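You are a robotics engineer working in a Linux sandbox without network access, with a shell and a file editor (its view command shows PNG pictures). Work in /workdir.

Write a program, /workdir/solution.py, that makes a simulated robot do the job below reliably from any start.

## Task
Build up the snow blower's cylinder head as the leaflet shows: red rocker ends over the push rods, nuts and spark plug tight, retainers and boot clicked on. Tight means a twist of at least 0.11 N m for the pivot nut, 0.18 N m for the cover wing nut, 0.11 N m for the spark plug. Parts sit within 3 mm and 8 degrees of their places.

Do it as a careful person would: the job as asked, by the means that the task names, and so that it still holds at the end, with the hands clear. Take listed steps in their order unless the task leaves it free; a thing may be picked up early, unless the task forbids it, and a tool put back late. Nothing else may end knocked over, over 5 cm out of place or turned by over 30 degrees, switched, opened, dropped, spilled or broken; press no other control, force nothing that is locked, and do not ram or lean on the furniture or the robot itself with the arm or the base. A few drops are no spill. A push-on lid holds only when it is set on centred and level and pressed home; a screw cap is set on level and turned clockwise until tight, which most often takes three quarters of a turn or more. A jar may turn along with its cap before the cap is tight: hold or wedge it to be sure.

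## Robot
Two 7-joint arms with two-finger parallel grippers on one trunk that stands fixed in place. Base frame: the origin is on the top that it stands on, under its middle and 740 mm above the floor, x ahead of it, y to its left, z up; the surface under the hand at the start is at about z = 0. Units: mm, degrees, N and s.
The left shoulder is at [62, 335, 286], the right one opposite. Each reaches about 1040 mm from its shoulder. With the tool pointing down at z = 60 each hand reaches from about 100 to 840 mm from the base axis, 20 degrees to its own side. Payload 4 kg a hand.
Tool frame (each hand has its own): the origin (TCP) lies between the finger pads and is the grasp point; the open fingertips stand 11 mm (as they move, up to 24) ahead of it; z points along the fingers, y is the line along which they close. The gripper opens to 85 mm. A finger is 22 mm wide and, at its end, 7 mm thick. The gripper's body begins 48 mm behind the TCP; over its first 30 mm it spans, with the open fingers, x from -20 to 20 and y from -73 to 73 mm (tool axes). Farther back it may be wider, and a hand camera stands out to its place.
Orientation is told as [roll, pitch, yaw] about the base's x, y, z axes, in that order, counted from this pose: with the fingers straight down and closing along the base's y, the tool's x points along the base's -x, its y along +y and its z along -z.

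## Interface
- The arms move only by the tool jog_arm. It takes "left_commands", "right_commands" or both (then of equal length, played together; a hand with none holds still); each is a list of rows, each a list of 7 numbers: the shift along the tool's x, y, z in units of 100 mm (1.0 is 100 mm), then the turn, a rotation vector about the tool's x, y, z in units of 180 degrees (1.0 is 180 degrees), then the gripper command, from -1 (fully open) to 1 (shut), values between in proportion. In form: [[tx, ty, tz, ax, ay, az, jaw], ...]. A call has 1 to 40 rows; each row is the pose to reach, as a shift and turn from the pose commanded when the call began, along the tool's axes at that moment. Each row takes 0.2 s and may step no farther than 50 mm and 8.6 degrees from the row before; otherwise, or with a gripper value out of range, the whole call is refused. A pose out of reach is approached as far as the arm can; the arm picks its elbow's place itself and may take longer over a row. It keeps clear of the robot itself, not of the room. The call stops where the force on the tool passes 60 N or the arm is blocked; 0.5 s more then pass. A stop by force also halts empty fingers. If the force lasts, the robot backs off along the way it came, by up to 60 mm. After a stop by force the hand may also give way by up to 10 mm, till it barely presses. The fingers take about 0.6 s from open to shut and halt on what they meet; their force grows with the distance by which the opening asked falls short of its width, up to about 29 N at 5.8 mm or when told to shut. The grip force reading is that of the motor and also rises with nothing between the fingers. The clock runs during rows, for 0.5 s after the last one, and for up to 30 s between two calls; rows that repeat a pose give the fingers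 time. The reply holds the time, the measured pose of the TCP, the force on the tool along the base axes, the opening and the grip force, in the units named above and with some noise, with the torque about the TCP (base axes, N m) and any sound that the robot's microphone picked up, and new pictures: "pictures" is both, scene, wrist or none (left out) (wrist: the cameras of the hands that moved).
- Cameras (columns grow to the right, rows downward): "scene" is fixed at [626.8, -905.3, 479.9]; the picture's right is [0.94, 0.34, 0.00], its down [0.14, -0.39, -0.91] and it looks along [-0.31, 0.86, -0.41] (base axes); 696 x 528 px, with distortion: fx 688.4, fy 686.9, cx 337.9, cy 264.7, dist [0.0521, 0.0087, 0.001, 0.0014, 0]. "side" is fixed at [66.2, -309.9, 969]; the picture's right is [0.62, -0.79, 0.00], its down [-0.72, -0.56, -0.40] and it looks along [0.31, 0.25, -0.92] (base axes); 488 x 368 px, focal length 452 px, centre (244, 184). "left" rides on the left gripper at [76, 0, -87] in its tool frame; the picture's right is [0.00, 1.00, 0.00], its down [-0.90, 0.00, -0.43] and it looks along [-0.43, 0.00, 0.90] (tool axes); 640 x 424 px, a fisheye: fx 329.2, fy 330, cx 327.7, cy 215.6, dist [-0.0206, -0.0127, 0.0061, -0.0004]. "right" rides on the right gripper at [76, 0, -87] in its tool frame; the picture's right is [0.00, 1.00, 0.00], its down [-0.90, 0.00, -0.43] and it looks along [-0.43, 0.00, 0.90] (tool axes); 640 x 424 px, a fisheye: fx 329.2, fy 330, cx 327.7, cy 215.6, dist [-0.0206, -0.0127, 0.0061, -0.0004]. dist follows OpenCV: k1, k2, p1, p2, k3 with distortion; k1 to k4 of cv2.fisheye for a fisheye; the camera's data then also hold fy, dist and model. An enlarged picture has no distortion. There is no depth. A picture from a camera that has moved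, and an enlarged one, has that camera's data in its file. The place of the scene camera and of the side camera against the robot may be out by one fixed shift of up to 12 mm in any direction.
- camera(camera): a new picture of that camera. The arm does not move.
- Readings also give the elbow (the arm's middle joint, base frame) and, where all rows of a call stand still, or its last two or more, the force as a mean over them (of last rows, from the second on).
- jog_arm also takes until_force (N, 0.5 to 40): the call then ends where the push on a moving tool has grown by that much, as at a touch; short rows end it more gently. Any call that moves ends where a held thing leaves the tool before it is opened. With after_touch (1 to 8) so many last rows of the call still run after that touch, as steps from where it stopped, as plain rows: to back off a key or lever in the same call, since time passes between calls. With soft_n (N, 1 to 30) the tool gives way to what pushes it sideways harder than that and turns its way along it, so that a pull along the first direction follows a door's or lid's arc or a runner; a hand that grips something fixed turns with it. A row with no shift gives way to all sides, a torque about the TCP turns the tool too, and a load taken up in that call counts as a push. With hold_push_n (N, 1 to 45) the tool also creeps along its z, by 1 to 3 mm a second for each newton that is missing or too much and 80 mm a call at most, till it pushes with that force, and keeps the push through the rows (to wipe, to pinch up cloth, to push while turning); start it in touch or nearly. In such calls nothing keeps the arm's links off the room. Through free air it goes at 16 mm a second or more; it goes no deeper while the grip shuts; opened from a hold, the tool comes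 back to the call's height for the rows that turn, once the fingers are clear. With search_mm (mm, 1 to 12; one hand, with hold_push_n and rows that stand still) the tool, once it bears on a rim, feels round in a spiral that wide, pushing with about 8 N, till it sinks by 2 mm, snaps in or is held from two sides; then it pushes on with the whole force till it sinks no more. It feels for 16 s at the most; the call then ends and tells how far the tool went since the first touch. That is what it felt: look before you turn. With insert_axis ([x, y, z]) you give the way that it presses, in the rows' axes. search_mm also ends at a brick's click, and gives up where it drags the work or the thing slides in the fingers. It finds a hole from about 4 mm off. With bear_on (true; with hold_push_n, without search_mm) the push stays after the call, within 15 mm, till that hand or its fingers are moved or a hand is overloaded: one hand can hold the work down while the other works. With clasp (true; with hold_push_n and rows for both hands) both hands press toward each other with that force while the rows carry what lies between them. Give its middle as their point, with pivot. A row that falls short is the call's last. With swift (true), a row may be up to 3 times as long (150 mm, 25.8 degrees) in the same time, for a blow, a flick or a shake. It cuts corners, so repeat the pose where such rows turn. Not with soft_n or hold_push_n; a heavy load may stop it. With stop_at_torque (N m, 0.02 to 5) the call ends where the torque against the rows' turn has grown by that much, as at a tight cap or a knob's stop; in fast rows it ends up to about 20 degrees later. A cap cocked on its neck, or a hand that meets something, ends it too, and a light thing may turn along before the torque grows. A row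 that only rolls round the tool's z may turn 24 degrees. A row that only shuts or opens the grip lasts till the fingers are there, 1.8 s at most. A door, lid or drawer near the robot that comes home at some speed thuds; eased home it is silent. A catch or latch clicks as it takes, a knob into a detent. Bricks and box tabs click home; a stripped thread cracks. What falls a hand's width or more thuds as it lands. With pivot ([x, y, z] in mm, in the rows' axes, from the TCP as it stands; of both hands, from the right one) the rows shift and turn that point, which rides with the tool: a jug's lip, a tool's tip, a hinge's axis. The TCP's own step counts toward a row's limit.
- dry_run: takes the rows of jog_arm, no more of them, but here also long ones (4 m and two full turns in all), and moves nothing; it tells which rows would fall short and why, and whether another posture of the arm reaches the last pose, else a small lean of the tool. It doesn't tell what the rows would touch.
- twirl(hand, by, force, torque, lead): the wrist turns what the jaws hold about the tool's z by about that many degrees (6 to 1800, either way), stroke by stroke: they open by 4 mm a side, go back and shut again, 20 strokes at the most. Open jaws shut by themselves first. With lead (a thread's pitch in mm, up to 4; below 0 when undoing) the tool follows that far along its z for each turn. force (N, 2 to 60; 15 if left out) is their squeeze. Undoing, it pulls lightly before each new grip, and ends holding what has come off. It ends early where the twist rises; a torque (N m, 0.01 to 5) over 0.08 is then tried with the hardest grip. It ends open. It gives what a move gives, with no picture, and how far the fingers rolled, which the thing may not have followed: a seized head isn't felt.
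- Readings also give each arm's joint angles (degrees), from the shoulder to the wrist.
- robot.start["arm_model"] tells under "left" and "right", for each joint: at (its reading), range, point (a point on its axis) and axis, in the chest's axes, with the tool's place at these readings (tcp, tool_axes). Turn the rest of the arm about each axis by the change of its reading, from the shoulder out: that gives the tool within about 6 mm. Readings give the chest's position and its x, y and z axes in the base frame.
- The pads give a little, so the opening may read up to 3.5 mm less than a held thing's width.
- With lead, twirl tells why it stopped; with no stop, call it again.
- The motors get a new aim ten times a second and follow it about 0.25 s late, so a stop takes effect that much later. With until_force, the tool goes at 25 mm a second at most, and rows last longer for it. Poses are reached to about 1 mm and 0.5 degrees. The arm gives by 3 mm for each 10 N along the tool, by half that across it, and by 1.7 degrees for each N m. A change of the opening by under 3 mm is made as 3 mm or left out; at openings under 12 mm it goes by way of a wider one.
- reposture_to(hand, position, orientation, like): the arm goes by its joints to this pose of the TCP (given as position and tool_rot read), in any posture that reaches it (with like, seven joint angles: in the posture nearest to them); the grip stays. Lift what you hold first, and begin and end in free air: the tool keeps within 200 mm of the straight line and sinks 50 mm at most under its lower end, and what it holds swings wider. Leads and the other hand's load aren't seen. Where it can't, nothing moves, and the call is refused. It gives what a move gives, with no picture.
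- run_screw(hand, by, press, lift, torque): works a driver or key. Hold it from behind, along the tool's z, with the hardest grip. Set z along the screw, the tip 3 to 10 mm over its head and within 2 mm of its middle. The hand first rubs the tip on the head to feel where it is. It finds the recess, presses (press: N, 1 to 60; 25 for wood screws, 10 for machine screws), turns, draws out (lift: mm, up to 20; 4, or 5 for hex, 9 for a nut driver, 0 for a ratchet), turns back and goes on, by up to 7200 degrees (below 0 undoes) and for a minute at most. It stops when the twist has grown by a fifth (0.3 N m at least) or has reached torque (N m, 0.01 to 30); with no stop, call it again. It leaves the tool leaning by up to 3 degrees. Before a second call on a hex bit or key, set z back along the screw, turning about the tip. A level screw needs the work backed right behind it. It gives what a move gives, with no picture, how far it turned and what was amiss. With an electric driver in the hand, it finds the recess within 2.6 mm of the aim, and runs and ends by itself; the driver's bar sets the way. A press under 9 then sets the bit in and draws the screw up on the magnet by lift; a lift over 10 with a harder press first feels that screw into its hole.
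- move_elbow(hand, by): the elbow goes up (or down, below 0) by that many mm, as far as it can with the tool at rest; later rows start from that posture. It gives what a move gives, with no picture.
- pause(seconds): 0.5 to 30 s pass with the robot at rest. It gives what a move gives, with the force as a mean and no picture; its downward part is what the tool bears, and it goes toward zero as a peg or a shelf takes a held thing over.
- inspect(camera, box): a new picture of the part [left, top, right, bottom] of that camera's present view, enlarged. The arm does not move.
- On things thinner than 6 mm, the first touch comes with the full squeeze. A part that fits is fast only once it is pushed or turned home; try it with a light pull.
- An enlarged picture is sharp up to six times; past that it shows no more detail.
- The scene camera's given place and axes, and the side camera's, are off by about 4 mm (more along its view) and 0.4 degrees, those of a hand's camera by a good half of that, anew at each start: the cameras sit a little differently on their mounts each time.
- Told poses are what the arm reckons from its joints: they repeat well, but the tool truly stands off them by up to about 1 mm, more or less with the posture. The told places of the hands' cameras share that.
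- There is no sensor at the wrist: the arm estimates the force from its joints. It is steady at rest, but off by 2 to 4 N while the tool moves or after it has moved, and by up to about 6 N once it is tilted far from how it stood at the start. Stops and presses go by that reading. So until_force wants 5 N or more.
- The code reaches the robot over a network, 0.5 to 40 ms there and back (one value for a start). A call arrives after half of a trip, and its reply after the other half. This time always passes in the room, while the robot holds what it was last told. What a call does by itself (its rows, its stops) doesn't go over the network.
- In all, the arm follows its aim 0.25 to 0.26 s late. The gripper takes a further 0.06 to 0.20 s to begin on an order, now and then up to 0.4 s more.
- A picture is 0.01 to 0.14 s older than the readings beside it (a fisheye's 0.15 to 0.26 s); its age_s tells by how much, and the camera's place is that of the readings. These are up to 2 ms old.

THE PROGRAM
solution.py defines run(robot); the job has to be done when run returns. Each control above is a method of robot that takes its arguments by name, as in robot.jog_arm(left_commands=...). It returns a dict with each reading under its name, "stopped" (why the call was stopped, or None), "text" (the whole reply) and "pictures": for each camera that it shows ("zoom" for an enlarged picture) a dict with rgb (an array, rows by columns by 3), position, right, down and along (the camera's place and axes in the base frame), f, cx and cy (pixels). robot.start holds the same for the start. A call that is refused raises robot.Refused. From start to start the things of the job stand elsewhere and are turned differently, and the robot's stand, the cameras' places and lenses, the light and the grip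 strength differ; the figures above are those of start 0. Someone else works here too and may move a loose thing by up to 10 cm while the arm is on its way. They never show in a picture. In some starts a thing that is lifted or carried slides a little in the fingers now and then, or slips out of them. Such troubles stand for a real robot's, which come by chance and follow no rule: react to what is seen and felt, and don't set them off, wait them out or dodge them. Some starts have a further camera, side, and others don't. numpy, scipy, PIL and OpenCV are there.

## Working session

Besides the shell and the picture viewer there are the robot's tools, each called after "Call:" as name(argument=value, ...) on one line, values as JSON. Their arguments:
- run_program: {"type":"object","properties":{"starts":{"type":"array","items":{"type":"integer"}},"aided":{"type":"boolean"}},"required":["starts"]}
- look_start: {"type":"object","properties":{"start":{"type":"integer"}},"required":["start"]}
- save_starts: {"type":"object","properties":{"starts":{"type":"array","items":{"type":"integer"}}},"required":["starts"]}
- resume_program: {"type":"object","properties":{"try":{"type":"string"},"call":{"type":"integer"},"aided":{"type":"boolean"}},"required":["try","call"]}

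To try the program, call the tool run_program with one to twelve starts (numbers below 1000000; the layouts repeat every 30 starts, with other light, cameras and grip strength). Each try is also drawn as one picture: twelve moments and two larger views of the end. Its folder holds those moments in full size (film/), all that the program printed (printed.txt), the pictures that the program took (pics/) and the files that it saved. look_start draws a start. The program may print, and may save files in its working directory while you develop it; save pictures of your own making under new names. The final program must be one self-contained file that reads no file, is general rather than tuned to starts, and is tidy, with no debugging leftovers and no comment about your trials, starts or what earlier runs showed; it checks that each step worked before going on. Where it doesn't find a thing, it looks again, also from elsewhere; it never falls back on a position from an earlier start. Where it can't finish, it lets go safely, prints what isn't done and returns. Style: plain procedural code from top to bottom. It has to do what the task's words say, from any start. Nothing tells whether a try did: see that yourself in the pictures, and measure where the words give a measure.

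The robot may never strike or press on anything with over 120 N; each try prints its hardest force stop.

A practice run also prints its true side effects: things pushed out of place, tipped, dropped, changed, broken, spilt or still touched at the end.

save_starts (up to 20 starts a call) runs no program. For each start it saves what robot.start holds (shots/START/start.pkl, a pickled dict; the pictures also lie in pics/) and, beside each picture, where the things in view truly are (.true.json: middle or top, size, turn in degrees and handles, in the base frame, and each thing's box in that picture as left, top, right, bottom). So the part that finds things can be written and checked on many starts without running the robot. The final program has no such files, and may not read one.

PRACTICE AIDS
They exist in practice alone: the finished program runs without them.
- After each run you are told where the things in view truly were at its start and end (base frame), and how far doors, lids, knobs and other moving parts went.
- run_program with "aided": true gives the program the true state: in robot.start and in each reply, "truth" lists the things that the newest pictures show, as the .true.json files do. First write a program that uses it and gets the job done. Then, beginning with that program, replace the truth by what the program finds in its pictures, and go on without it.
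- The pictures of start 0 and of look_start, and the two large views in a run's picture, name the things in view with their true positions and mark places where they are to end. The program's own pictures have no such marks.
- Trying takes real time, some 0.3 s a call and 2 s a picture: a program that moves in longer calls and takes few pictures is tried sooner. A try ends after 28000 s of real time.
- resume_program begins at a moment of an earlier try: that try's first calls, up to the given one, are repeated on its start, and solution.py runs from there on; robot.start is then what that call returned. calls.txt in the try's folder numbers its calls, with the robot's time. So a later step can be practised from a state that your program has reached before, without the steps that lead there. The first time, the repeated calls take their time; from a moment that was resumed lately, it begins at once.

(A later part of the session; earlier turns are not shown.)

```bash
cd /workdir; cat src/70_handling.py; cat src/79_run.py; cat dev/mock.py; cat dev/off.py; cat tmp/sub.py; cat tmp/lg.sh
```

```text
# --------------------------------------------------------------------------------------
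# Looking closely, picking up and setting down
# --------------------------------------------------------------------------------------


def fingers_in(view):
    return [(finger_solids(view["gap"], view["gap"]), view["tool"])]


def neighbours(name):
    """The solids that may hide some of this part."""
    middle = things[name]["pose"][:3, 3]
    return [(SHAPES[thing["kind"]]["solids"], thing["pose"]) for other_name, thing in things.items()
            if other_name != name and norm(thing["pose"][:3, 3] - middle) < SHAPES[thing["kind"]]["radius"] + 120]


def close_fit(kind, starts, views, firmness, covers, reach=3.0):
    """The best fit on the edges of close views, as (edge match, pose). The first start is the likeliest."""
    per_mm = min(view["f"] / norm(starts[0][:3, 3] - eye_of(view)) for view in views)
    poses = [refine(SHAPES[kind], T, views, firmness, [int(mm * per_mm) + 2 for mm in (reach, reach / 2, 0.6)], covers)
             for T in starts]
    fits = [(edge_match(SHAPES[kind], T, views, covers, max(1.0, 0.2 * per_mm)), T) for T in poses]
    return max(fits, key=lambda fit: fit[0] + 0.08 * (fit is fits[0]))


def examine(name):
    """Looks at a loose part from close by and renews its pose."""
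    thing = things[name]
    kind, size, middle = thing["kind"], SHAPES[thing["kind"]]["radius"], thing["pose"][:3, 3]
    views = []
    for hand in (hand_for(middle), other(hand_for(middle))):
        if len(views) < 2:
            activate(hand)
            views += look_at(hand, middle, max(35, 1.2 * size + 8), 180 + size, 2, [name], thing.setdefault("seen from", []))
    thing["seen from"] = [eye_of(view) for view in views] if thing["failed"] else []
    masks = [unclaimed(view, [name]) for view in views]
    if kind == "rod" and views:
        sureness, T = fitted(kind, thing["pose"], views, masks, neighbours(name))
    else:
        fits = identify((middle, size / 2 + 8), [kind], views, masks, [name])
        sureness, _, T = fits[0] if fits else (0, None, None)
    log("examine", name, round(sureness, 2), T is None or (T[:3, 3], T[:3, 2]), fit=T is not None and (kind, T, views, ()))
    if sureness < 0.5:
        forget(name, middle)
        raise Trouble("the %s is not where it was seen" % kind)
    thing["pose"] = T


def held_pose(hand):
    return tool_pose(hand) @ state["grip"]


def look_in_hand(hand):
    """Renews the held part's pose in the hand, where it may have slid or swung."""
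    kind = things[state["held"][hand]]["kind"]
    if finger_gap(hand) < 2.5:
        raise Trouble("the %s slipped out of the fingers" % kind)
    view = snap(hand, held_pose(hand)[:3, 3], SHAPES[kind]["radius"] + 14)
    pads = pose(None, (0, 0, fingertip(finger_gap(hand)) - 5))
    starts = [view["tool"] @ pads @ pose(turn(Y * swing), (x, 0, z)) @ inv(pads) @ state["grip"]
              for swing in (0, -12, 12) for x, z in ((0, 0), (0, 4), (0, 8), (-4, 2), (4, 2))]
    match, T = close_fit(kind, starts, [view], firmness_of((1.5, 0.5, 1.5, 1, 4, 2), view["tool"]), fingers_in(view))
    log("in hand", round(match, 2), step_between(state["grip"], inv(view["tool"]) @ T), fit=(kind, T, [view], fingers_in(view)))
    state["grip"] = inv(view["tool"]) @ T


def pick_up(name, plan):
    hand, thing, grasp = plan["hand"], things[name], plan["grasp"]
    kind, planned = thing["kind"], thing["pose"]
    activate(hand)
    travel(hand, plan["pick"]["way"][0], opening=plan["pick"]["opening"])
    view = snap(hand, planned[:3, 3], SHAPES[kind]["radius"] + 12)
    covers = fingers_in(view) + neighbours(name)
    match, T = close_fit(kind, [planned], [view], firmness_of((1.5, 1.5, 0.4, 0.5, 0.5, 1)), covers, 2)
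    log("standoff", round(match, 2), step_between(planned, T), fit=(kind, T, [view], covers))
    thing["failed"].append(plan["pick"]["way"][-1])
    if match < 0.2:
        raise Trouble("the %s is not seen under the hand" % kind)
    thing["pose"] = T
    top, raised, goal = [shifted(A, T[:3, 3] - planned[:3, 3]) for A in plan["pick"]["way"]]
    glide(hand, raised, 15)
    glide(hand, goal, 6, 1, until_force=9)
    if norm(tool_pose(hand)[:3, 3] - goal[:3, 3]) < 2.5:
        state["grip"] = inv(tool_pose(hand)) @ T
        state["grip"][1, 3] *= kind not in ROUND
        set_opening(hand, 0)
        log("gap", finger_gap(hand), grasp["width"])
        if -(9 if kind == "boot" else 4) < finger_gap(hand) - grasp["width"] < 2:
            state["held"][hand] = name
            thing["failed"] = []
        else:
            set_opening(hand, plan["pick"]["opening"])
    lifted = follow(hand, straight(tool_pose(hand), raised, 6) + straight(raised, top, 15))
    if not lifted or not state["held"][hand]:
        raise Trouble("the %s was not picked up" % kind)


def hang(hand):
    """How far the held part may reach below the fingers."""
    form = SHAPES[things[state["held"][hand]]["kind"]]
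    return float(max(0, np.linalg.norm(apply(state["grip"], form["corners"]), axis=1).max() - 15))


def rise(hand, by):
    here = tool_pose(hand)
    clear = shifted(here, Z * min(by, 12))
    return follow(hand, straight(here, clear, 6) + straight(clear, shifted(here, Z * by), 25))


def let_go(hand, opening):
    things[state["held"][hand]]["pose"] = held_pose(hand)
    set_opening(hand, opening)
    state["held"][hand] = None


def set_down(hand, place):
    name, goal = state["held"][hand], place["way"][-1]
    kind = things[name]["kind"]
    travel(hand, shifted(goal, Z * 40), hang(hand))
    look_in_hand(hand)
    lean = turn_between((goal @ state["grip"])[:3, 2], place["pose"][:3, 2])
    if 4 < norm(rotvec_of(lean)) < 30 and within_reach(hand, pose(lean @ goal[:3, :3], goal[:3, 3])):
        goal = pose(lean @ goal[:3, :3], goal[:3, 3])
    fingers = apply(goal, finger_hull(finger_gap(hand), place["opening"])["corners"])[:, 2].min()
    goal = shifted(goal, Z * max(lowest(kind, place["pose"]) - lowest(kind, goal @ state["grip"]),
                                 lowest(kind, place["settled"]) + 1.2 - fingers))
    glide(hand, shifted(goal, Z * 6), 15)
    glide(hand, shifted(goal, -Z * 0.5), 2.5, 1, until_force=6)
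    let_go(hand, place["opening"])
    things[name]["pose"] = pose(place["settled"], (*things[name]["pose"][:2, 3], place["settled"][2, 3]))
    rise(hand, 50)


def put_aside(hand):
    """Sets the held part down on an open spot, leaning as it does now."""
    name = state["held"][hand]
    for spot in free_spots(name):
        for yaw in sorted(range(-180, 180, 20), key=abs):
            T = pose(turn(Z * yaw) @ tool_pose(hand)[:3, :3])
            P = T @ state["grip"]
            fingers = apply(T, finger_hull(finger_gap(hand), finger_gap(hand) + 12)["corners"])[:, 2].min()
            T = shifted(T, spot - P[:3, 3] * (1, 1, 0) + Z * max(-lowest(things[name]["kind"], P), 1.3 - fingers))
            entry = within_reach(hand, T) and access(hand, T, finger_gap(hand) + 5, obstacles([name], spot), False)
            if entry:
                P = T @ state["grip"]
                return set_down(hand, {**entry, "pose": P, "settled": shifted(P, Z * (spot[2] - lowest(things[name]["kind"], P)))})
    raise Trouble("there is no room to set the %s down" % things[name]["kind"])


def run(robot):
    begin(robot)
    done = 0
    try:
        survey_bench()
        search_for(list(COUNTS))
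        for kind, place in STEPS:
            trouble = do_step(kind, place)
            if trouble:
                raise Trouble(trouble)
            done += 1
    except (Trouble, robot.Refused) as error:
        print("Not finished: %s. Still to be fitted: %s." % (error, ", ".join(kind for kind, _ in STEPS[done:])))
    try:
        leave()
    except (Trouble, robot.Refused) as error:
        print("The hand could not be drawn back: %s." % error)
    if done == len(STEPS):
        print("The cylinder head is built up.")
"""kinematic mock: perfect arm and vision; checks flow, planning and model collisions"""
import sys,glob,pickle,os,time,traceback; sys.path.insert(0,'/workdir/tmp')
for _f in sorted(glob.glob('/workdir/src/*.py')): exec(compile(open(_f).read(),_f,'exec'))
np.set_printoptions(precision=2,suppress=True,linewidth=200)
LOGS=[]
def log(*a,fit=None): LOGS.append(a)
class Mock:
    class Refused(Exception): pass
    def __init__(s,T):
        s.T=T; s.gap={h:OPEN for h in HANDS}; s.t=0; s.width=10; s.pics=0; s.start=s.read()
    def read(s):
        r={'stopped':None,'text':'heard: snap','clock':s.t,'pictures':{}}
        for h in HANDS:
            T=s.T[h]; r.update({h+'_position':T[:3,3].copy(),h+'_tool_rot':Rotation.from_matrix(T[:3,:3]@DOWN).as_euler('xyz',degrees=True),h+'_finger_gap':s.gap[h],h+'_contact_force':[0,0,0],
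              h+'_torque':[0,0,0.3*(s.gap[h]==s.width)],h+'_elbow':arm_line(h,T[:3,3],T[:3,2])[0],h+'_joint angles':[0]*6+[roll_of(h,T)*(1 if h=='right' else -1)]})
        return r
    def jog_arm(s,left_commands=None,right_commands=None,**k):
        h,rows=('left',left_commands) if left_commands else ('right',right_commands); T0=s.T[h]; prev=np.eye(4); assert 0<len(rows)<=40,len(rows)
        for r in rows:
            D=pose(turn(np.array(r[3:6])*180),np.array(r[:3])*100); d=inv(prev)@D; rv=rotvec_of(d); prev=D
            if norm(d[:3,3])>50 or (norm(rv)>8.6 and (norm(rv[:2])>.05 or norm(d[:3,3])>.05 and norm(rv)>8.6 and STRICT or norm(rv)>24.001)): LOGS.append(('BAD ROW',d[:3,3],rv,traceback.format_stack()[-5][:150]))
        s.T[h]=T0@prev; g=(1-rows[-1][6])/2*OPEN; s.gap[h]=s.width if g==0 else g; s.t+=0.5+0.2*len(rows)
        return s.read()
    def move_elbow(s,**k): return s.read()
STRICT=True
def snap(hand,target,radius): R.pics+=1; return dict(gap=finger_gap(hand),tool=tool_pose(hand),pose=tool_pose(hand)@CAMERA,hand=hand,f=1000)
def close_fit(kind,starts,*a): return 0.6,starts[0]
def identify(site,kinds,views,masks,but=(),**k): return [(0.8,kinds[0],things[but[0]]['pose'])] if views else []
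def fitted(kind,T,*a): return 0.8,T
def refine(form,T,*a,**k): return T
def edge_match(*a,**k): return 0.6
def unclaimed(*a): return None
def search_for(k): pass
_pick=pick_up
def pick_up(name,plan): R.width=plan['grasp']['width']; _pick(name,plan)
def load(f):
    S,Th=pickle.load(open(f,'rb'))[:2]
    global R
    R=Mock({'right':rolled('right',np.array([330.,-300,330]),-Z,0),'left':rolled('left',shoulder('left')+330*turn(Z*-50)@X+40*Z,-Z,0)}); begin(R)
    things.update(Th); state['bench']=S['bench']
    for t in things.values():
        if t['kind'] in COUNTS: t['failed']=[]
    activate('right')
def play(f,steps=range(14),verbose=False):
    load(f); line=''
    for i in steps:
        kind,place=STEPS[i]; LOGS.clear(); t0=time.time()
        tr=do_step(kind,place)
        line+=' %s %s%s'%(kind[:3],'>'.join(a[2][0][0]+'%d'%a[2][1] if a[2] else 'NONE' for a in LOGS if a[0]=='PLAN')[:40],''.join('[%d]'%(a[1]-a[2]) for a in [a for a in LOGS if a[0]=='range'][-1:]))
        if time.time()-t0>15: line+='(%ds)'%(time.time()-t0)
        for a in {str(a) for a in LOGS if a[0] in('TROUBLE','BAD ROW')}: line+='\n   '+a+'\n'
        if verbose:
            for a in LOGS: print(*a)
        if tr:
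            n=loose_parts([kind])[0]; things[n].update(seat=np.array(place),pose=things['head']['pose']@pose(None,place)); state['held']={h:None for h in HANDS}
    leave(); print(f.split('/')[-1],line,'t',round(R.t),'pics',R.pics,flush=True)
if __name__=='__main__':
    for f in sys.argv[1:]:
        try: play(f)
        except Exception: print(f); traceback.print_exc()
"""offline: the solution's code with recorded views"""
import sys,glob,pickle,os,time; sys.path.insert(0,'/workdir/tmp')
from mont import mont
for _f in sorted(glob.glob('/workdir/src/*.py')): exec(compile(open(_f).read(),_f,'exec'))
np.set_printoptions(precision=2,suppress=True,linewidth=200)
RUNS=sorted(glob.glob('/workdir/runs/008_*'),key=lambda r:int(r.split('start')[1]))
def metas(run):
    out=[]
    for f in sorted(glob.glob(run+'/v*.pkl')):
        d=pickle.load(open(f,'rb')); d['file']=f[:-4]; out.append(d)
    return out
def reset(): state['mount']={h:np.zeros(6) for h in HANDS}
reset()
def loadview(d):
    if isinstance(d,str): d={**pickle.load(open(d+'.pkl','rb')),'file':d}
    v=make_view({**d['pic'],'rgb':cv2.imread(d['file']+'.png')[:,:,::-1].copy()},d['hand'],d['tool'],d['gap']); v['file']=d['file']; v['tag']=d['tag']; return v
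def overlay(items,v,k=1,covers=(),crop=None):
    im=cv2.resize(v['rgb'][:,:,::-1],None,fx=k,fy=k,interpolation=cv2.INTER_CUBIC)
    for j,(sh,T) in enumerate(items):
        if isinstance(sh,str): sh=SHAPES[sh]
        for p in pixels(v,apply(T,sh['points'][outline(sh,T,v,covers)])): cv2.circle(im,tuple(np.round(((p+.5)*k-.5)*8).astype(int).tolist()),7,(0,255,0),-1,cv2.LINE_AA,3)
    if crop: m=im.shape[0]//2; c=int(m*crop); im=im[m-c:m+c,im.shape[1]//2-c:im.shape[1]//2+c]
    return im

KIND={'valve spring':'spring','spring retainer':'retainer','push rod':'rod','rocker arm':'rocker','pivot nut':'nut','valve cover':'cover','cover wing nut':'wing nut','spark plug':'plug','plug boot':'boot'}
def col(v,P):
    uv=pixels(v,P).round().astype(int); ok=((uv>0)&(uv<np.array(v['rgb'].shape[1::-1])-1)).all(1); return v['smooth'][uv[ok,1],uv[ok,0]]
def setup(r):
    cal=pickle.load(open('/workdir/dev/cal.pkl','rb')); M=metas(r); th=[d for d in M if d['tag']=='calib'][0]['things']
    things.clear(); things.update({k:dict(t) for k,t in th.items() if 'tilt' not in t}); state['gain']={}
    things['head']['pose']=cal[r,'right'][1]
    g=np.array([(x,y,0) for x in np.linspace(-1,1,30) for y in np.linspace(-1,1,30)])
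    for h in HANDS:
        state['mount'][h]=cal[r,h][0]
        c=np.concatenate([col(loadview(d),apply(cal[r,h][1],g*[80,55,0]+[0,0,52])) for d in M if d['hand']==h and d['tag']=='calib']); c=c[c.max(1)<240]
        state['gain'][h]=155/np.median(c,0)
    return M,{k:t for k,t in th.items() if 'tilt' in t}
def log(*a,fit=None): print(*a)
def bare():
    things.clear(); things['trunk']=dict(kind='trunk',pose=np.eye(4)); reset()
    for h in HANDS: things[h+' base']=dict(kind='arm base',pose=pose(None,shoulder(h)*[1,1,0]))
def sub(p,a,b):
    p='/workdir/src/'+p if '/' not in p else p
    s=open(p).read(); assert s.count(a)==1,(p,s.count(a),a); open(p,'w').write(s.replace(a,b,1))
def between(p,a,b,new):
    p='/workdir/src/'+p if '/' not in p else p
    s=open(p).read(); i=s.index(a); j=s.index(b,i) if b else len(s); open(p,'w').write(s[:i]+new+s[j:])
#!/bin/bash
# compact log: only notes and calls with remarks
grep -v "inspect -> " $1/log.txt | awk '!/^#/ || /\[\x27/' | sed -E "s/ q \[[^]]*\]//; s/ T \[[^]]*\]//; s/ r \[[^]]*\]//" | cut -c1-${2:-230}
```

```bash
cd /workdir; cat src/75_assembly.py
```

```text
# --------------------------------------------------------------------------------------
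# Fitting the parts to the head
# --------------------------------------------------------------------------------------

# Each step of the leaflet: the part's kind, and its middle's place on the head once it is fitted.
STEPS = ([("spring", (x, VALVE_Y, 63.0)) for x in VALVES_X] + [("retainer", (x, VALVE_Y, 78.0)) for x in VALVES_X]
         + [("rod", (x, ROD_Y, 53.2)) for x in VALVES_X] + [("rocker", (x, 0, 93.4)) for x in VALVES_X]
         + [("nut", (x, 0, 104.4)) for x in VALVES_X]
         + [("plug", (*PLUG_HOLE, 74.1)), ("cover", (*CENTRE_STUD, 91.3)), ("wing nut", (*CENTRE_STUD, 140.3)),
            ("boot", (*PLUG_HOLE, 93.6))])
# How high a part rests over its place before it is screwed or clicked on, and how far it slides to get there.
REST = {"retainer": 2.0, "nut": 5.2, "plug": 5.2, "wing nut": 6.6, "boot": 0.9}
ENTRY = {"spring": 34, "retainer": 10, "rod": 32, "rocker": 23, "nut": 6, "plug": 7, "cover": 30, "wing nut": 7, "boot": 30}
# Where the fingers hold a threaded part: their tips' height on the head, the width held and the opening between strokes.
SPIN_GRIP = {"nut": (104.5, 16.6, 22), "plug": (78.0, 12, 20), "wing nut": (133.1, 16, 48)}
TIGHTEN_GRIP = {**SPIN_GRIP, "plug": (59.5, 20, 31)}
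PITCH = {"nut": 1.0, "plug": 1.25, "wing nut": 1.0}
TIGHTEN_STEP = {"nut": 11, "plug": 3, "wing nut": 7}
TIGHT = {"nut": 0.15, "plug": 0.19, "wing nut": 0.26}    # N m, with a margin over what the task asks
# Where the fingertips bear on a part that clicks on, and their opening.
PRESS_GRIP = {"retainer": (82.0, 9), "boot": (113.6, 0)}


def seats_of(kind, place):
    yaws = {"rocker": (0,), "cover": (0, 180)}.get(kind, range(0, 360, 15))
    return [things["head"]["pose"] @ upright(*place[:2], place[2] + REST.get(kind, 0), yaw) for yaw in yaws]


def on_head(T):
    return inv(things["head"]["pose"]) @ T


def look_at_head(hand, place):
    """Renews the head's pose from where the hand stands."""
    view = snap(hand, apply(things["head"]["pose"], (place[0] / 2, place[1] / 2, DECK)), 120)
    covers = fingers_in(view) + [(SHAPES[thing["kind"]]["solids"], thing["pose"]) for thing in things.values() if "seat" in thing]
    if state["held"][hand]:
        covers.append((SHAPES[things[state["held"][hand]]["kind"]]["solids"], held_pose(hand)))
    match, T = fit_level("head", [things["head"]["pose"]], [view], covers, (12, 6, 3))
    log("head", round(match, 2), step_between(things["head"]["pose"], T), fit=("head", T, [view], covers))
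    if match < 0.3:
        state["lost"]["head"] = things["head"]["pose"][:3, 3]
        raise Trouble("the cylinder head is not where it was seen")
    move_head(T)


def find_head_again(hand):
    middle = things["head"]["pose"][:3, 3]
    views = look_at(hand, middle + 50 * Z, 220, 400, 3, list(things))
    match, T = max([find_head(views, middle, 130), fit_level("head", [things["head"]["pose"]], views)], key=lambda fit: fit[0])
    log("head again", round(match, 2), step_between(things["head"]["pose"], T), fit=("head", T, views, ()))
    if match > 0.25:
        move_head(T)
        del state["lost"]["head"]


def aim_for(hand, seat):
    """The tool pose that brings the held part to this pose on the head, turning a round part no more than needed."""
    goal = things["head"]["pose"] @ seat
    if things[state["held"][hand]]["kind"] in ROUND:
        now = held_pose(hand)
        goal = pose(turn_between(now[:3, 2], goal[:3, 2]) @ now[:3, :3], goal[:3, 3])
    return goal @ inv(state["grip"])


def line_up(hand, seat, opening):
    """Brings the held part from its hovering place to just over where it goes in."""
    name = state["held"][hand]
    look_in_hand(hand)
    look_at_head(hand, seat[:3, 3])
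    goal = aim_for(hand, seat)
    room = finger_clearance(goal, finger_gap(hand), opening, obstacles([name], goal[:3, 3]))
    log("line up", round(room, 1), round(angle(goal[:3, 2], -Z), 1))
    if room < 0.2 or reach_margin(hand, goal) < -3:
        raise Trouble("the %s has slid too far in the fingers" % things[name]["kind"])
    glide(hand, shifted(goal, Z * (ENTRY[things[name]["kind"]] + 3)), 6, 1)


def lower_in(hand, seat):
    """Lowers the held part to where it rests, feeling for the way in if it lands on a rim. Tells whether it got there."""
    def height():
        return on_head(held_pose(hand))[2, 3] - seat[2, 3]

    glide(hand, shifted(aim_for(hand, seat), -Z * 2.5), 2.5, 1, until_force=7)
    log("landed", round(height(), 2))
    if height() > 1.5:
        follow(hand, [tool_pose(hand)] * 3, hold_push_n=8, search_mm=3)
        log("searched", round(height(), 2))
    return height() < 2 and finger_gap(hand) > 2.5


def put_on(hand, place, plan):
    """Carries the held part to the head and lets go of it where it rests."""
    name, seat, opening = state["held"][hand], on_head(plan["pose"]), plan["opening"]
    hover = ENTRY[things[name]["kind"]] + 12
    goal = aim = on_head(plan["way"][-1])
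    travel(hand, shifted(plan["way"][-1], Z * max(hover, CRUISE + hang(hand) - goal[2, 3])), hang(hand))
    look_at_head(hand, place)
    for _ in range(3):
        if not glide(hand, shifted(things["head"]["pose"] @ aim, Z * hover), 25, 2):
            break
        line_up(hand, seat, opening)
        aim = on_head(aim_for(hand, seat))
        if lower_in(hand, seat):
            let_go(hand, opening)
            things[name]["seat"] = np.array(place)
            rise(hand, 35)
            return
        rise(hand, hover - (on_head(held_pose(hand))[2, 3] - seat[2, 3]))
    raise Trouble("the %s did not go on" % things[name]["kind"])


def fit_on_seat(name, views, covers):
    """The edge match and the pose of a part that should be on or over its seat."""
    thing = things[name]
    T, flipped = on_head(thing["pose"]), thing["pose"][2, 2] < 0
    T = pose(turn_between(T[:3, 2], -Z if flipped else Z) @ T[:3, :3], (*thing["seat"][:2], max(T[2, 3], thing["seat"][2])))
    spins = (0, -20, 20) if thing["kind"] in ("plug", "wing nut") else (0,)
    starts = [things["head"]["pose"] @ shifted(T, Z * lift) @ upright(0, 0, 0, spin) for lift in (0, 3) for spin in spins]
    return close_fit(thing["kind"], starts, views, firmness_of((0.4, 0.4, 3, 1, 1, 10)), covers, 2.5)


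def check_on_seat(hand, name):
    """Looks at a part that was put on the head. Gives its height over its place."""
    thing = things[name]
    look_at_head(hand, thing["seat"])
    size = SHAPES[thing["kind"]]["radius"] + 16
    views = [snap(hand, thing["pose"][:3, 3], size)]
    covers = fingers_in(views[0]) + neighbours(name)
    match, T = fit_on_seat(name, views, covers)
    if match < 0.3:
        log("doubt", round(match, 2), fit=(thing["kind"], T, views, covers))
        rise(hand, 45)
        views, covers = look_at(hand, thing["pose"][:3, 3], size, 170 + size, 2, list(things)), neighbours(name)
        match, T = fit_on_seat(name, views, covers) if views else (0, T)
    off = on_head(T)[:3, 3] - thing["seat"]
    log("on seat", name, round(match, 2), off, round(angle(T[:3, 2], Z), 1), round(yaw_of(on_head(T))), fit=(thing["kind"], T, views, covers))
    if match < 0.22 or norm(off[:2]) > 2.5:
        forget(name, T[:3, 3])
        raise Trouble("the %s is not on its seat" % thing["kind"])
    thing["pose"] = T
    return off[2]


def turning_range(hand, name, tips, narrow, wide):
    """The TCP's point for fingertips at this height over the part, and the highest and lowest free wrist angle there."""
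    point = apply(things["head"]["pose"], (*things[name]["seat"][:2], tips + fingertip(narrow)))
    cloud = obstacles([name], point, 300)
    near = cloud[np.linalg.norm(cloud - point, axis=1) < 130]
    runs = [[]]
    for roll in range(160, -161, -4):
        T = rolled(hand, point, -Z, roll)
        if within_reach(hand, T) and palm_clearance(T, cloud) > 6 and finger_clearance(T, narrow, wide, near) > 1.2:
            runs[-1].append(roll)
        else:
            runs.append([])
    now = roll_of(hand, tool_pose(hand))
    run = max(runs, key=lambda run: len(run) and len(run) + 3 - abs(now - np.mean(run)) / 90)
    if not run:
        raise Trouble("the %s hand has no room at the %s" % (hand, things[name]["kind"]))
    return point, run[0], run[-1]


def roll_to(hand, point, roll):
    """Rolls the wrist to this angle where it stands, and ends over the point."""
    now = roll_of(hand, tool_pose(hand))
    follow(hand, [rolled(hand, point, -Z, r) for r in np.linspace(now, roll, int(np.ceil(abs(roll - now) / 24)) + 1)])


def reach_down(hand, point, roll, opening, high, low):
    """Brings the open fingers round a part on the head."""
    here = tool_pose(hand)
    if (norm(here[:3, 3] - point) < 3 and angle(here[:3, 2], -Z) < 2 and low - 4 < roll_of(hand, here) < high + 4
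            and abs(state["opening"][hand] - opening) < 1):
        return
    if here[2, 3] < point[2] + 22:
        rise(hand, point[2] + 24 - here[2, 3])
    T = rolled(hand, point, -Z, roll)
    travel(hand, shifted(T, Z * max(24, min(60, tool_pose(hand)[2, 3] - point[2]))), opening=opening)
    glide(hand, shifted(T, Z * 12), 15)
    glide(hand, T, 5, 1, until_force=9)
    if norm(tool_pose(hand)[:3, 3] - point) > 2.5:
        raise Trouble("the fingers did not get down beside the part")


def stroke(hand, point, start, by, opening, pace, **stop):
    """Grips, turns clockwise and lets go. Gives the twist at the end, and how far the hand turned."""
    roll_to(hand, point, start)
    state["opening"][hand] = 0
    turns = np.linspace(0, by, int(np.ceil(by / pace)) + 1).tolist()
    control("jog_arm", **{hand + "_commands": [[0, 0, 0, 0, 0, a / 180, 1] for a in turns + turns[-1:]]}, **stop)
    loaded, turned, gap = state["reading"][hand + "_torque"][2], start - roll_of(hand, tool_pose(hand)), finger_gap(hand)
    set_opening(hand, opening)
    log("stroke", round(start), round(by), round(turned), gap, round(loaded - state["reading"][hand + "_torque"][2], 2))
    if gap < 2.5:
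        raise Trouble("there is nothing between the fingers")
    return loaded - state["reading"][hand + "_torque"][2], turned


def square_on(hand, name, point, high, phase, period):
    """The highest wrist angle at which the fingers stand square to the part's wings or flats."""
    roll = roll_of(hand, pose(turn(Z * (yaw_of(things[name]["pose"]) + phase)) @ DOWN, point))
    return high - (high - roll) % period


def note_turn(name, degrees):
    thing = things[name]
    thing["pose"] = pose(turn(-Z * degrees) @ thing["pose"][:3, :3],
                         thing["pose"][:3, 3] - Z * PITCH[thing["kind"]] * degrees / 360)


def spin(hand, name, degrees):
    """Runs the part down its thread by quick strokes. Tells whether the twist stopped them."""
    kind = things[name]["kind"]
    tips, width, opening = SPIN_GRIP[kind]
    point, high, low = turning_range(hand, name, tips, width, opening)
    log("range", high, low)
    winged = kind == "wing nut"
    reach_down(hand, point, square_on(hand, name, point, high, 0, 180) if winged else high, opening, high, low)
    while degrees > 0:
        start = square_on(hand, name, point, high, 0, 180) if winged else high
        by = min(start - low, 270)
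        if by < 20:
            raise Trouble("the %s hand cannot turn the %s" % (hand, kind))
        turned = stroke(hand, point, start, by, opening, *(12,) if winged else (24,),
                        **{"stop_at_torque": 0.3} if winged else {})[1]
        note_turn(name, turned)
        if turned < by - 8:
            return True
        degrees -= by
    return False


def tighten(hand, name):
    """Turns on by short, slow strokes. Tells whether the twist rose far enough."""
    kind = things[name]["kind"]
    tips, width, opening = TIGHTEN_GRIP[kind]
    point, high, low = turning_range(hand, name, tips, width, opening)
    roll = {"plug": square_on(hand, name, point, high, 30, 60), "wing nut": square_on(hand, name, point, high, 0, 180),
            "nut": high}[kind]
    log("range", high, low, roll)
    reach_down(hand, point, roll, opening, high, low)
    for _ in range(7):
        twist, turned = stroke(hand, point, roll, TIGHTEN_STEP[kind], opening, 2)
        if twist > TIGHT[kind]:
            return True
        roll -= TIGHTEN_STEP[kind]
        note_turn(name, turned)
        if roll - TIGHTEN_STEP[kind] < low - 4:
            break
    return False


def screw_on(hand, name):
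    kind = things[name]["kind"]
    before, height, stopped = np.inf, check_on_seat(hand, name), False
    while 0.4 < height < before - 0.3:
        stopped = spin(hand, name, min(height / PITCH[kind] * 360, 720))
        before, height = height, check_on_seat(hand, name)
    if height > 1.5:
        raise Trouble("the %s does not go down its thread" % kind)
    for _ in range(4):
        if not stopped:
            spin(hand, name, 300 if kind == "plug" else 160)
            check_on_seat(hand, name)
        if tighten(hand, name):
            return
        stopped = False
    raise Trouble("the %s does not get tight" % kind)


def click_on(hand, name):
    kind = things[name]["kind"]
    check_on_seat(hand, name)
    top, gap = PRESS_GRIP[kind]
    point, high, low = turning_range(hand, name, top, gap, gap)
    T = rolled(hand, point, -Z, np.clip(roll_of(hand, tool_pose(hand)), min(low + 8, high), max(high - 8, low)))
    travel(hand, shifted(T, Z * 30), opening=gap)
    set_opening(hand, gap)
    glide(hand, shifted(T, Z * 6), 12, 1)
    for depth in (6, 8.5, 11):
        if not any("snap" in sound or "click" in sound for sound in state["sounds"]):
            glide(hand, shifted(T, -Z * depth), 1.5, 2)
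            log("press", depth, tool_force(hand), state["sounds"])
    rise(hand, 32)
    set_opening(hand, 36)
    height = check_on_seat(hand, name)
    if not any("snap" in sound or "click" in sound for sound in state["sounds"]):
        raise Trouble("the %s did not click on" % kind)


def fasten(name):
    """Screws or clicks the part on, if it is of that kind, and checks it."""
    hand, kind, middle = state["hand"], things[name]["kind"], things[name]["pose"][:3, 3]
    if norm(tool_pose(hand)[:3, 3] - middle) > SHAPES[kind]["radius"] + 65:
        hand = hand_for(middle)
        activate(hand)
        point, high, low = turning_range(hand, name, middle[2] + SHAPES[kind]["radius"] + 25, 30, 30)
        travel(hand, rolled(hand, point, -Z, (high + low) / 2), opening=30)
    if kind in PITCH:
        screw_on(hand, name)
    elif kind in PRESS_GRIP:
        click_on(hand, name)
    elif abs(check_on_seat(hand, name)) > 2.2:
        del things[name]["seat"]
        raise Trouble("the %s is not down on its seat" % kind)


def next_move(kind, place):
    """A loose part of this kind, and the plan for its next move toward the place."""
    if not loose_parts([kind]):
        search_for([kind])
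    if not loose_parts([kind]):
        raise Trouble("no %s was found" % kind)
    for name in sorted(loose_parts([kind]), key=lambda name: (len(things[name]["failed"]), name != state.get("last"))):
        examine(name)
        plan = plan_move(name, seats_of(kind, place), [state["hand"], other(state["hand"])])
        log("PLAN", name, plan and (plan["hand"], plan["moves"], plan["grasp"]["pose"][:3].ravel(), round(plan["pick"]["room"], 1), round(plan["place"]["room"], 1)))
        if plan:
            state["last"] = name
            return name, plan
        things[name]["failed"] = []
    raise Trouble("there is no way to grasp the %s" % kind)


def fit_part(kind, place):
    """Brings a part of this kind to its place, by way of the bench if it has to be turned, and fastens it there."""
    for _ in range(6):
        for name, thing in things.items():
            if "seat" in thing and norm(thing["seat"] - place) < 0.1:
                return fasten(name)
        name, plan = next_move(kind, place)
        pick_up(name, plan)
        if plan["place"]["seated"]:
            state["sounds"] = []
            put_on(plan["hand"], place, plan["place"])
        else:
            set_down(plan["hand"], plan["place"])
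    raise Trouble("the %s could not be turned the right way" % kind)


def withdraw(hand):
    """Lifts the hand clear of whatever is on the bench."""
    here, gap = tool_pose(hand), max(state["opening"][hand], finger_gap(hand))
    if here[2, 3] < CRUISE:
        cloud = obstacles([state["held"][hand]], here[:3, 3])
        ways = [straight(here, back, 12) + straight(back, shifted(back, Z * max(1, CRUISE - back[2, 3])), 20)
                for back in (shifted(here, 12 * Z - here[:3, 2] * length) for length in (0, 50, 110))]
        follow(hand, max(ways, key=lambda way: min(min(finger_clearance(T, gap, gap, cloud), palm_clearance(T, cloud), 1)
                                                   for T in way[1:])))


def recover():
    """Gets the working hand empty and clear after a step went wrong, and finds the head again if it was moved."""
    hand = state["hand"]
    follow(hand, [tool_pose(hand)] * 3)
    if state["held"][hand] and finger_gap(hand) < 2.5:
        forget(state["held"][hand], tool_pose(hand)[:3, 3])
        state["held"][hand] = None
    withdraw(hand)
    if "head" in state["lost"] and state["held"][hand]:
        middle = things["head"]["pose"][:3, 3]
        match, T = find_head([snap(hand, middle + 50 * Z, 220)], middle, 130)
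        if match > 0.25:
            move_head(T)
    if state["held"][hand]:
        put_aside(hand)
    if "head" in state["lost"]:
        find_head_again(hand)
    search_for(list(state["lost"]))


def do_step(kind, place):
    """Tries a step of the leaflet until it has worked. Gives what stood in the way, if it never did."""
    trouble = None
    for _ in range(8):
        try:
            if trouble:
                recover()
            return fit_part(kind, place)
        except (Trouble, state["robot"].Refused) as error:
            trouble = str(error)
            log("TROUBLE", trouble)
    return trouble


def leave():
    """Sets down what is held and raises the hand."""
    hand = state["hand"]
    withdraw(hand)
    if state["held"][hand] and finger_gap(hand) > 2.5:
        put_aside(hand)
    travel(hand, ready_pose(hand))
```

```bash
cd /workdir; cat dev/t_nut.py; cat tmp/kin2.py; cat dev/x7.py; ls dev/*.pkl tmp/*.pkl tmp/worlds* 2>/dev/null | head -50; ls runs | tr '\n' ' '
```

```text
from off import *
sys.path.insert(0,'/workdir/tmp')
cal=pickle.load(open('cal.pkl','rb')); C={}
for i in(0,1): C.update(pickle.load(open('close%d.pkl'%i,'rb')))
cases=[]
for (r,n),(s,T,fs) in sorted(C.items()):
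    if n.startswith('nut'):
        for h in HANDS: state['mount'][h]=cal[r,h][0]
        cases.append((r[-7:]+n,T,[loadview(f) for f in fs]))
for f in sorted(glob.glob('/workdir/runs/01[1-9]*/v*.pkl')):
    d=pickle.load(open(f,'rb'))
    if d.get('fit') and d['fit'][0]=='nut' and d['fit'][1][2,3]<40 and not any(d['held'].values()):
        state['mount']=d['mount']; cases.append((f[14:-4],d['fit'][1],[loadview(f[:-4])]))
def face(T,v,side):
    g=np.stack(np.meshgrid(*[np.arange(-9,9,.15)]*2),-1); P=apply(T,np.dstack([g,np.full(g.shape[:2],6.3*side)]))
    return sampled(v['rgb'],v,P)[:,:,::-1].copy()

def ring_contrast(T,view,side,r):
    a=np.radians(np.arange(0,360,7.5)); rays=np.c_[np.cos(a),np.sin(a),0*a]
    centres=level_grid((0,0),0.5,0.125,6.3*side)[:9,:9].reshape(-1,1,3)
    inner,outer=[sampled(view['smooth'],view,apply(T,centres+rays*rr)).mean(axis=2) for rr in(r-0.2,r+0.25)]
    return np.median(np.abs(np.log((inner+10)/(outer+10))),axis=1).max()
ims=[]
for name,T,V in cases:
    for v in V:
        c=unit(eye_of(v)-T[:3,3])@T[:3,2]; side=np.sign(c); el=np.degrees(np.arcsin(abs(c)))
        if el<15: continue
        m=[ring_contrast(T,v,side,r)*1000 for r in(4.4,5.8)]
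        ims.append((m[0],el,m[1],face(T,v,side)))
ims.sort(key=lambda x:x[0]); out=[]
for m,el,n,im in ims: cv2.rectangle(im,(0,0),(120,13),(0,0,0),-1); cv2.putText(im,'%d: %d/%d'%(el,m,n),(1,11),0,.45,(0,255,0),1); out.append(im)
out=out[-33:]
cv2.imwrite('/workdir/tmp/m.png',np.vstack([np.hstack(out[i:i+11]) for i in range(0,len(out),11)]))
import re,glob,sys,numpy as np,pickle
for f in ('10_geometry','20_models','30_arms'): exec(open('/workdir/src/%s.py'%f).read())
np.set_printoptions(precision=1,suppress=True,linewidth=200)
pairs=[]
for f in sorted(glob.glob('/workdir/runs/019_*/log.txt')):
    last={}
    for l in open(f):
        m=re.match(r"#\d+ (\w+) (left|right) (\{.*?\}) t .* p (\[.*?\]) r (\[.*?\]) F .* q (\[.*?\])(.*)",l)
        if m:
            p,r,q=[np.array(eval(m[i]),float) for i in (4,5,6)]; T=pose(Rotation.from_euler('xyz',r,degrees=True).as_matrix()@DOWN,p)
            if m[2] in last and m[1]=='jog_arm' and not m[7].strip(): pairs.append((f[14:26],m[2],*last[m[2]],T,q,list(eval(m[3]).values())[0]))
            last[m[2]]=(T,q)
def chain(hand,q):
    s=1 if hand=='right' else -1; R=np.eye(3); p=shoulder(hand); ax=[];pt=[]
    for a,v,off in zip(q,(s*Z,Y,-s*Z,Y,-s*Z,Y,-s*Z),((0,-12*s,0),(0,0,0),(0,12.8*s,421),(0,0,0),(0,0,314.4),(0,0,0),(0,0,309.5))):
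        ax.append(R@v); pt.append(p); R=R@turn(v*a); p=p+R@off
    return pose(R@turn(Z*180),p),np.array(ax),np.array(pt)
def track(hand,q,path,W=np.ones(7),bias=None):
    q=q.copy()
    for G in path:
        for it in range(2):
            T,ax,pt=chain(hand,q); J=np.r_[np.radians(np.cross(ax,T[:3,3]-pt)).T/5,ax.T]
            e=step_between(T,G)/np.r_[5,5,5,1,1,1]; Jp=(J*W).T@np.linalg.inv((J*W)@J.T+1e-4*np.eye(6))
            q+=Jp@e
            if bias and it==0: q+=(np.eye(7)-Jp@J)@bias(q)
    return q
if __name__=='__main__':
    rolls=[p for p in pairs if norm(p[2][:3,3]-p[4][:3,3])<4 and abs(p[3][6]-p[5][6])>25]
    print(len(pairs),len(rolls))
    for run,h,A,qa,B,qb,n in rolls[::len(rolls)//25]:
        state['reading']={h+'_joint angles':qa}; A0=chain(h,qa)[0]; d=A0[:3,3]-A[:3,3]
        path=[shifted(T,d) for T in sweep(h,A,B)]
        print(run,h,n,qa,qb,(track(h,qa,path)-qb).round())
def over(h,x,y,z,gap,roll=0):
    p=apply(things['head']['pose'],(x,y,z+fingertip(gap))); return rolled(h,p,-Z,roll)
def zof(h,name):
    th=things[name]; v=snap(h,th['pose'][:3,3],35); cv=fingers_in(v)+covers_in([v])
    T=refine(SHAPES[th['kind']],th['pose'],[v],firmness_of((.3,.3,3,.3,.3,10)),(24,10,5),cv); th['pose']=T
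    log('Z',apply(inv(things['head']['pose']),T[:3,3]),yaw_of(T),fit=(th['kind'],T,[v],cv))
def run(robot):
    restore(robot); h='right'
    if 'seat' in things['plug 1']:
        name='wing nut 1'; W=things[name]['pose']; T=over(h,*CENTRE_STUD,DECK+78.6+2.5,16); T=min([pose(turn(Z*(yaw_of(W)+k))@np.diag([-1.,1,-1]),T[:3,3]) for k in (0,180)],key=lambda T:abs(roll_of(h,T)-75))
        for i in range(16):
            tw=stroke(h,T,0,180,48,12,stop_at_torque=0.3); y=yaw_of(inv(T)@tool_pose(h))%360
            if i%2 or abs(y-180)>10: zof(h,name)
            if abs(y-180)>10: break
        look_at_head(h,things['head']['pose'][:3,3]+50*Z)
        for i in range(3):
            tw=stroke(h,T,y,y+8,48,2); y=yaw_of(inv(T)@tool_pose(h))%360; zof(h,name); look_at_head(h,things['head']['pose'][:3,3]+50*Z)
    else:
        name='plug 1'; T=over(h,66,0,BOSS_TOP+22,12)
        for i in range(5): stroke(h,T,-30+i,-10+i,20,10)
        set_opening(h,32); zof(h,name); W=things[name]['pose']
        T=over(h,66,0,BOSS_TOP+3.5,20); T=min([pose(turn(Z*(yaw_of(W)+k))@np.diag([-1.,1,-1]),T[:3,3]) for k in range(30,390,60)],key=lambda T:abs(roll_of(h,T)))
        follow(h,sweep(h,tool_pose(h),shifted(T,Z*18))); glide(h,T,5,1,until_force=8); zof(h,name)
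        for e in (0,2,4,6,9,12,20):
            stroke(h,T,0,e+.01,32,2); zof(h,name); look_at_head(h,things['head']['pose'][:3,3]+50*Z)
    glide(h,shifted(tool_pose(h),Z*50))
dev/cal.pkl
dev/close0.pkl
dev/close1.pkl
dev/truth.pkl
003_start0 004_start0 005_start21 005_start26 005_start5 005_start6 006_start0 007_start17 007_start21 008_start0 008_start1 008_start10 008_start14 008_start17 008_start20 008_start22 008_start23 008_start4 008_start5 008_start6 008_start8 009_start16 009_start18 009_start9 010_start16 010_start9 011_start16 012_start16 012_start18 013_start16 014_start16 015_start16 016_start16 016_start25 016_start7 017_start7 018_start7 019_start0 019_start1 019_start13 019_start16 019_start17 019_start18 019_start21 019_start25 019_start28 019_start5 019_start8 019_start9 020_start0 
```

```bash
cd /workdir; head -22 runs/019_start13/log.txt | cut -c1-260; echo; for r in 0 28 9 16; do echo "== $r"; grep -E "^(stroke|=====STEP 1[0-3]|=====STEP [89]|on seat (nut|plug|wing))" runs/019_start$r/log.txt | awk '/^stroke/ && $3<15 {printf "%s ", $6; next} /^stroke/ {next} /STEP/ {printf "\n%s: ", $3; next} {next}'; done
```

```text
#1 jog_arm right {'right_commands': 21} t 4.8 p [329.7, -250.1, 490.5] r [0.2, -5.8, -144.8] F [-1.3, 0.4, 0.0] T [0.12, 0.04, -0.08] g 85.1 0.0 q [-25, 4, -47, 70, 4, 113, 15] 
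#2 inspect -> v001 
#3 inspect -> v002 
#4 inspect -> v003 
furnishings [0.59 0.73 0.65 0.85]
#5 jog_arm right {'right_commands': 10} t 8.6 p [357.3, -469.6, 325.1] r [0.1, -0.4, 154.9] F [0.5, 0.7, 0.6] T [-0.04, 0.34, -0.09] g 85.1 0.0 q [-46, 4, -23, 99, 2, 77, -2] 
#6 jog_arm right {'right_commands': 15} t 12.1 p [411.3, -684.7, 896.1] r [-30.5, 89.8, 104.5] F [0.3, 0.1, 1.9] T [0.02, 0.14, 0.01] g 85.1 0.0 q [-55, -8, -7, 59, -6, 39, 4] 
#7 jog_arm left {'left_commands': 3} t 14.0 p [345.1, 39.2, 303.5] r [0.0, 0.0, 0.0] F [1.4, 0.7, -1.0] T [-0.09, 0.18, 0.09] g 85.1 0.1 q [18, 18, -37, 90, 11, 76, 124] 
#8 jog_arm left {'left_commands': 7} t 16.4 p [353.7, -39.5, 254.5] r [-1.6, 18.2, 14.5] F [1.3, -1.0, -2.0] T [0.17, 0.29, -0.07] g 85.1 0.1 q [24, 34, -30, 77, -1, 79, 115] ['the left upper arm leant on something, up to 35 N', 'stopped in row 5 (left hand): 
#9 jog_arm left {'left_commands': 19} t 21.5 p [308.1, 112.9, 325.6] r [0.0, 0.0, 139.0] F [0.8, -1.6, -0.1] T [0.23, -0.02, -0.06] g 85.1 0.0 q [33, 4, -9, 100, 1, 77, -1] 

== 0

nut: 0.04 0.07 0.0 0.08 0.08 -0.05 0.16 
nut: 0.02 0.01 -0.07 -0.01 0.01 -0.02 -0.02 0.08 0.13 0.08 0.05 -0.03 0.16 
plug: 0.2 
cover: 
wing: 0.03 0.1 0.09 0.08 0.12 0.14 0.02 -0.06 0.09 0.17 0.31 
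boot: == 28

nut: 0.08 0.1 0.13 0.03 0.21 
nut: -0.01 0.01 -0.03 0.0 0.0 0.0 -0.01 0.0 0.0 0.01 -0.01 0.0 0.08 0.06 0.0 0.0 0.0 0.0 -0.12 0.02 0.0 0.01 0.0 0.01 0.0 -0.01 0.0 0.0 -0.01 0.0 0.0 0.03 -0.01 0.01 0.01 -0.01 0.0 0.01 0.0 0.02 0.0 -0.01 0.01 -0.03 0.01 -0.01 -0.02 0.0 0.0 0.01 -0.01 0.0 -0.01 0.0 -0.04 -0.01 0.0 0.0 0.01 0.0 0.01 -0.01 -0.01 0.0 0.0 0.01 0.0 0.01 0.0 -0.01 -0.01 0.01 -0.03 -0.01 0.0 -0.11 0.01 0.0 -0.07 0.0 -0.01 0.0 0.0 0.01 0.01 -0.01 0.0 -0.07 0.16 
plug: 0.65 
cover: 
wing: 0.06 0.22 0.15 0.41 
boot: == 9
== 16

nut: 0.03 0.01 0.0 -0.01 -0.01 -0.01 0.01 0.18 0.14 0.15 0.13 0.05 0.2 
nut: 0.0 0.0 0.0 0.0 0.0 0.01 -0.01 0.0 0.01 0.0 0.05 -0.04 0.0 0.0 0.1 0.0 0.0 0.0 0.01 0.01 -0.01 0.0 -0.01 0.0 0.0 0.0 0.0 0.04 -0.01 -0.03 0.01 0.0 0.0 -0.01 0.0 0.0 0.01 -0.01 0.05 -0.03 -0.01 0.0 -0.01 0.0 0.01 0.0 -0.01 0.0 0.01 0.01 -0.01 0.0 0.0 0.01 0.01 0.0 0.0 0.01 0.0 0.01 0.0 0.0 0.0 0.05 -0.11 0.0 0.0 0.0 0.0 0.0 0.0 0.0 0.0 0.0 0.0 0.0 0.0 0.08 0.01 0.03 0.0 0.0 -0.08 -0.02 -0.01 0.01 0.01 0.0 0.01 0.01 0.0 0.0 -0.03 0.0 -0.01 0.0 0.0 -0.01 -0.01 0.0 -0.01 0.0 -0.01 0.0 0.0 -0.05 0.0 0.0 0.01 0.01 0.0 0.0 0.0 -0.01 0.01 0.01 -0.1 0.0 0.0 0.0 0.0 -0.01 -0.01 0.0 0.01 0.0 -0.02 0.0 0.01 0.0 0.0 0.0 0.0 0.01 0.01 -0.01 
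```

```bash
cd /workdir; grep -l twirl runs/*/log.txt dev/*.py 2>/dev/null; grep -h twirl runs/*/log.txt | cut -c1-520 | head -12; grep -h "twirl" runs/*/calls.txt | head -5
```

```text
runs/012_start16/log.txt
runs/012_start18/log.txt
runs/014_start16/log.txt
dev/x3.py
#90 twirl right {'by': 360, 'lead': 1.25, 'force': 15, 'torque': 0.25} t 200.8 p [281.9, -210.2, 129.2] r [0.3, 0.6, 152.2] F [-3.1, 1.6, -0.3] T [0.02, -0.03, 0.1] g 25.7 0.0 q [47, 10, 21, 136, -6, 34, -50] ['fingers rolled: 61.0', 'strokes: 3', 'stopped: the twist at the wrist rose to the torque asked for']
#92 twirl right {'by': 1800, 'lead': 1.25, 'force': 15, 'torque': 0.25} t 212.0 p [280.2, -210.4, 129.8] r [0.4, 0.8, 148.2] F [-3.9, 0.5, 0.6] T [-0.03, 0.05, -0.07] g 25.7 0.1 q [48, 10, 22, 136, -5, 34, -54] ['fingers rolled: 2.0', 'strokes: 2', 'stopped: the twist at the wrist rose to the torque asked for']
#72 twirl right {'by': 360, 'lead': 1.25, 'force': 15, 'torque': 0.25} t 150.5 p [412.8, -279.0, 174.9] r [-0.4, 0.5, 1.4] F [0.9, -0.8, 0.9] T [0.09, 0.19, -0.08] g 55.2 0.0 q [56, 26, 65, 115, -28, 57, -155] ['fingers rolled: 360.0', 'strokes: 3']
#74 twirl right {'by': 1800, 'lead': 1.25, 'force': 15, 'torque': 0.25} t 153.5 p [412.1, -278.1, 178.5] r [-0.1, 0.3, 1.5] F [0.9, 0.1, 1.1] T [-0.11, 0.18, -0.05] g 0.0 21.5 q [56, 26, 66, 115, -28, 57, -155] ['fingers rolled: 0.0', 'strokes: 0', 'stopped: the jaws are shut, and hold nothing']
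#91 twirl right {'by': 80, 'torque': 0.15, 'force': 15} t 378.5 p [283.8, -210.8, 129.5] r [0.4, 0.5, -177.2] F [0.7, -0.1, -0.8] T [-0.06, -0.03, 0.12] g 26.1 0.1 q [37, 10, 9, 136, -2, 34, -23] ['fingers rolled: 80.0', 'strokes: 2']
#94 twirl right {'by': 80, 'torque': 0.15, 'force': 15} t 388.1 p [285.0, -210.9, 130.6] r [0.3, 0.5, -177.1] F [-0.6, 0.3, -2.8] T [-0.1, -0.04, 0.16] g 26.1 0.0 q [30, 10, 2, 135, 0, 34, -25] ['fingers rolled: 80.0', 'strokes: 2']
#97 twirl right {'by': 80, 'torque': 0.15, 'force': 15} t 398.0 p [284.5, -211.0, 129.2] r [0.4, 0.9, -177.3] F [1.0, 1.1, -1.5] T [-0.18, 0.0, -0.09] g 26.1 0.0 q [30, 10, 2, 136, 1, 33, -26] ['fingers rolled: 80.0', 'strokes: 2']
#100 twirl right {'by': 80, 'torque': 0.15, 'force': 15} t 407.6 p [284.4, -211.0, 129.8] r [0.3, 0.5, -177.0] F [-0.2, 0.3, -0.9] T [-0.14, -0.03, 0.0] g 26.1 0.0 q [29, 10, 0, 136, 1, 34, -26] ['fingers rolled: 80.0', 'strokes: 2']
#103 twirl right {'by': 80, 'torque': 0.15, 'force': 15} t 417.2 p [284.5, -210.8, 129.9] r [0.5, 0.6, -177.1] F [0.9, -0.2, -1.5] T [0.12, 0.17, -0.06] g 26.1 0.1 q [28, 10, 0, 136, 1, 34, -27] ['fingers rolled: 80.0', 'strokes: 2']
#106 twirl right {'by': 80, 'torque': 0.15, 'force': 15} t 427.0 p [284.5, -210.9, 129.9] r [0.3, 0.7, -177.3] F [0.3, 1.7, -0.9] T [-0.4, 0.04, 0.05] g 25.7 0.0 q [27, 10, -1, 136, 2, 34, -27] ['fingers rolled: 80.0', 'strokes: 2']
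#109 twirl right {'by': 80, 'torque': 0.15, 'force': 15} t 436.6 p [284.6, -210.7, 130.7] r [0.5, 1.0, -176.8] F [-0.9, 0.5, -1.7] T [-0.31, -0.19, -0.02] g 26.1 0.1 q [27, 10, -2, 136, 2, 34, -28] ['fingers rolled: 80.0', 'strokes: 2']
90 200.8 s twirl
92 212.0 s twirl
72 150.5 s twirl
74 153.5 s twirl
200 378.5 s twirl
```

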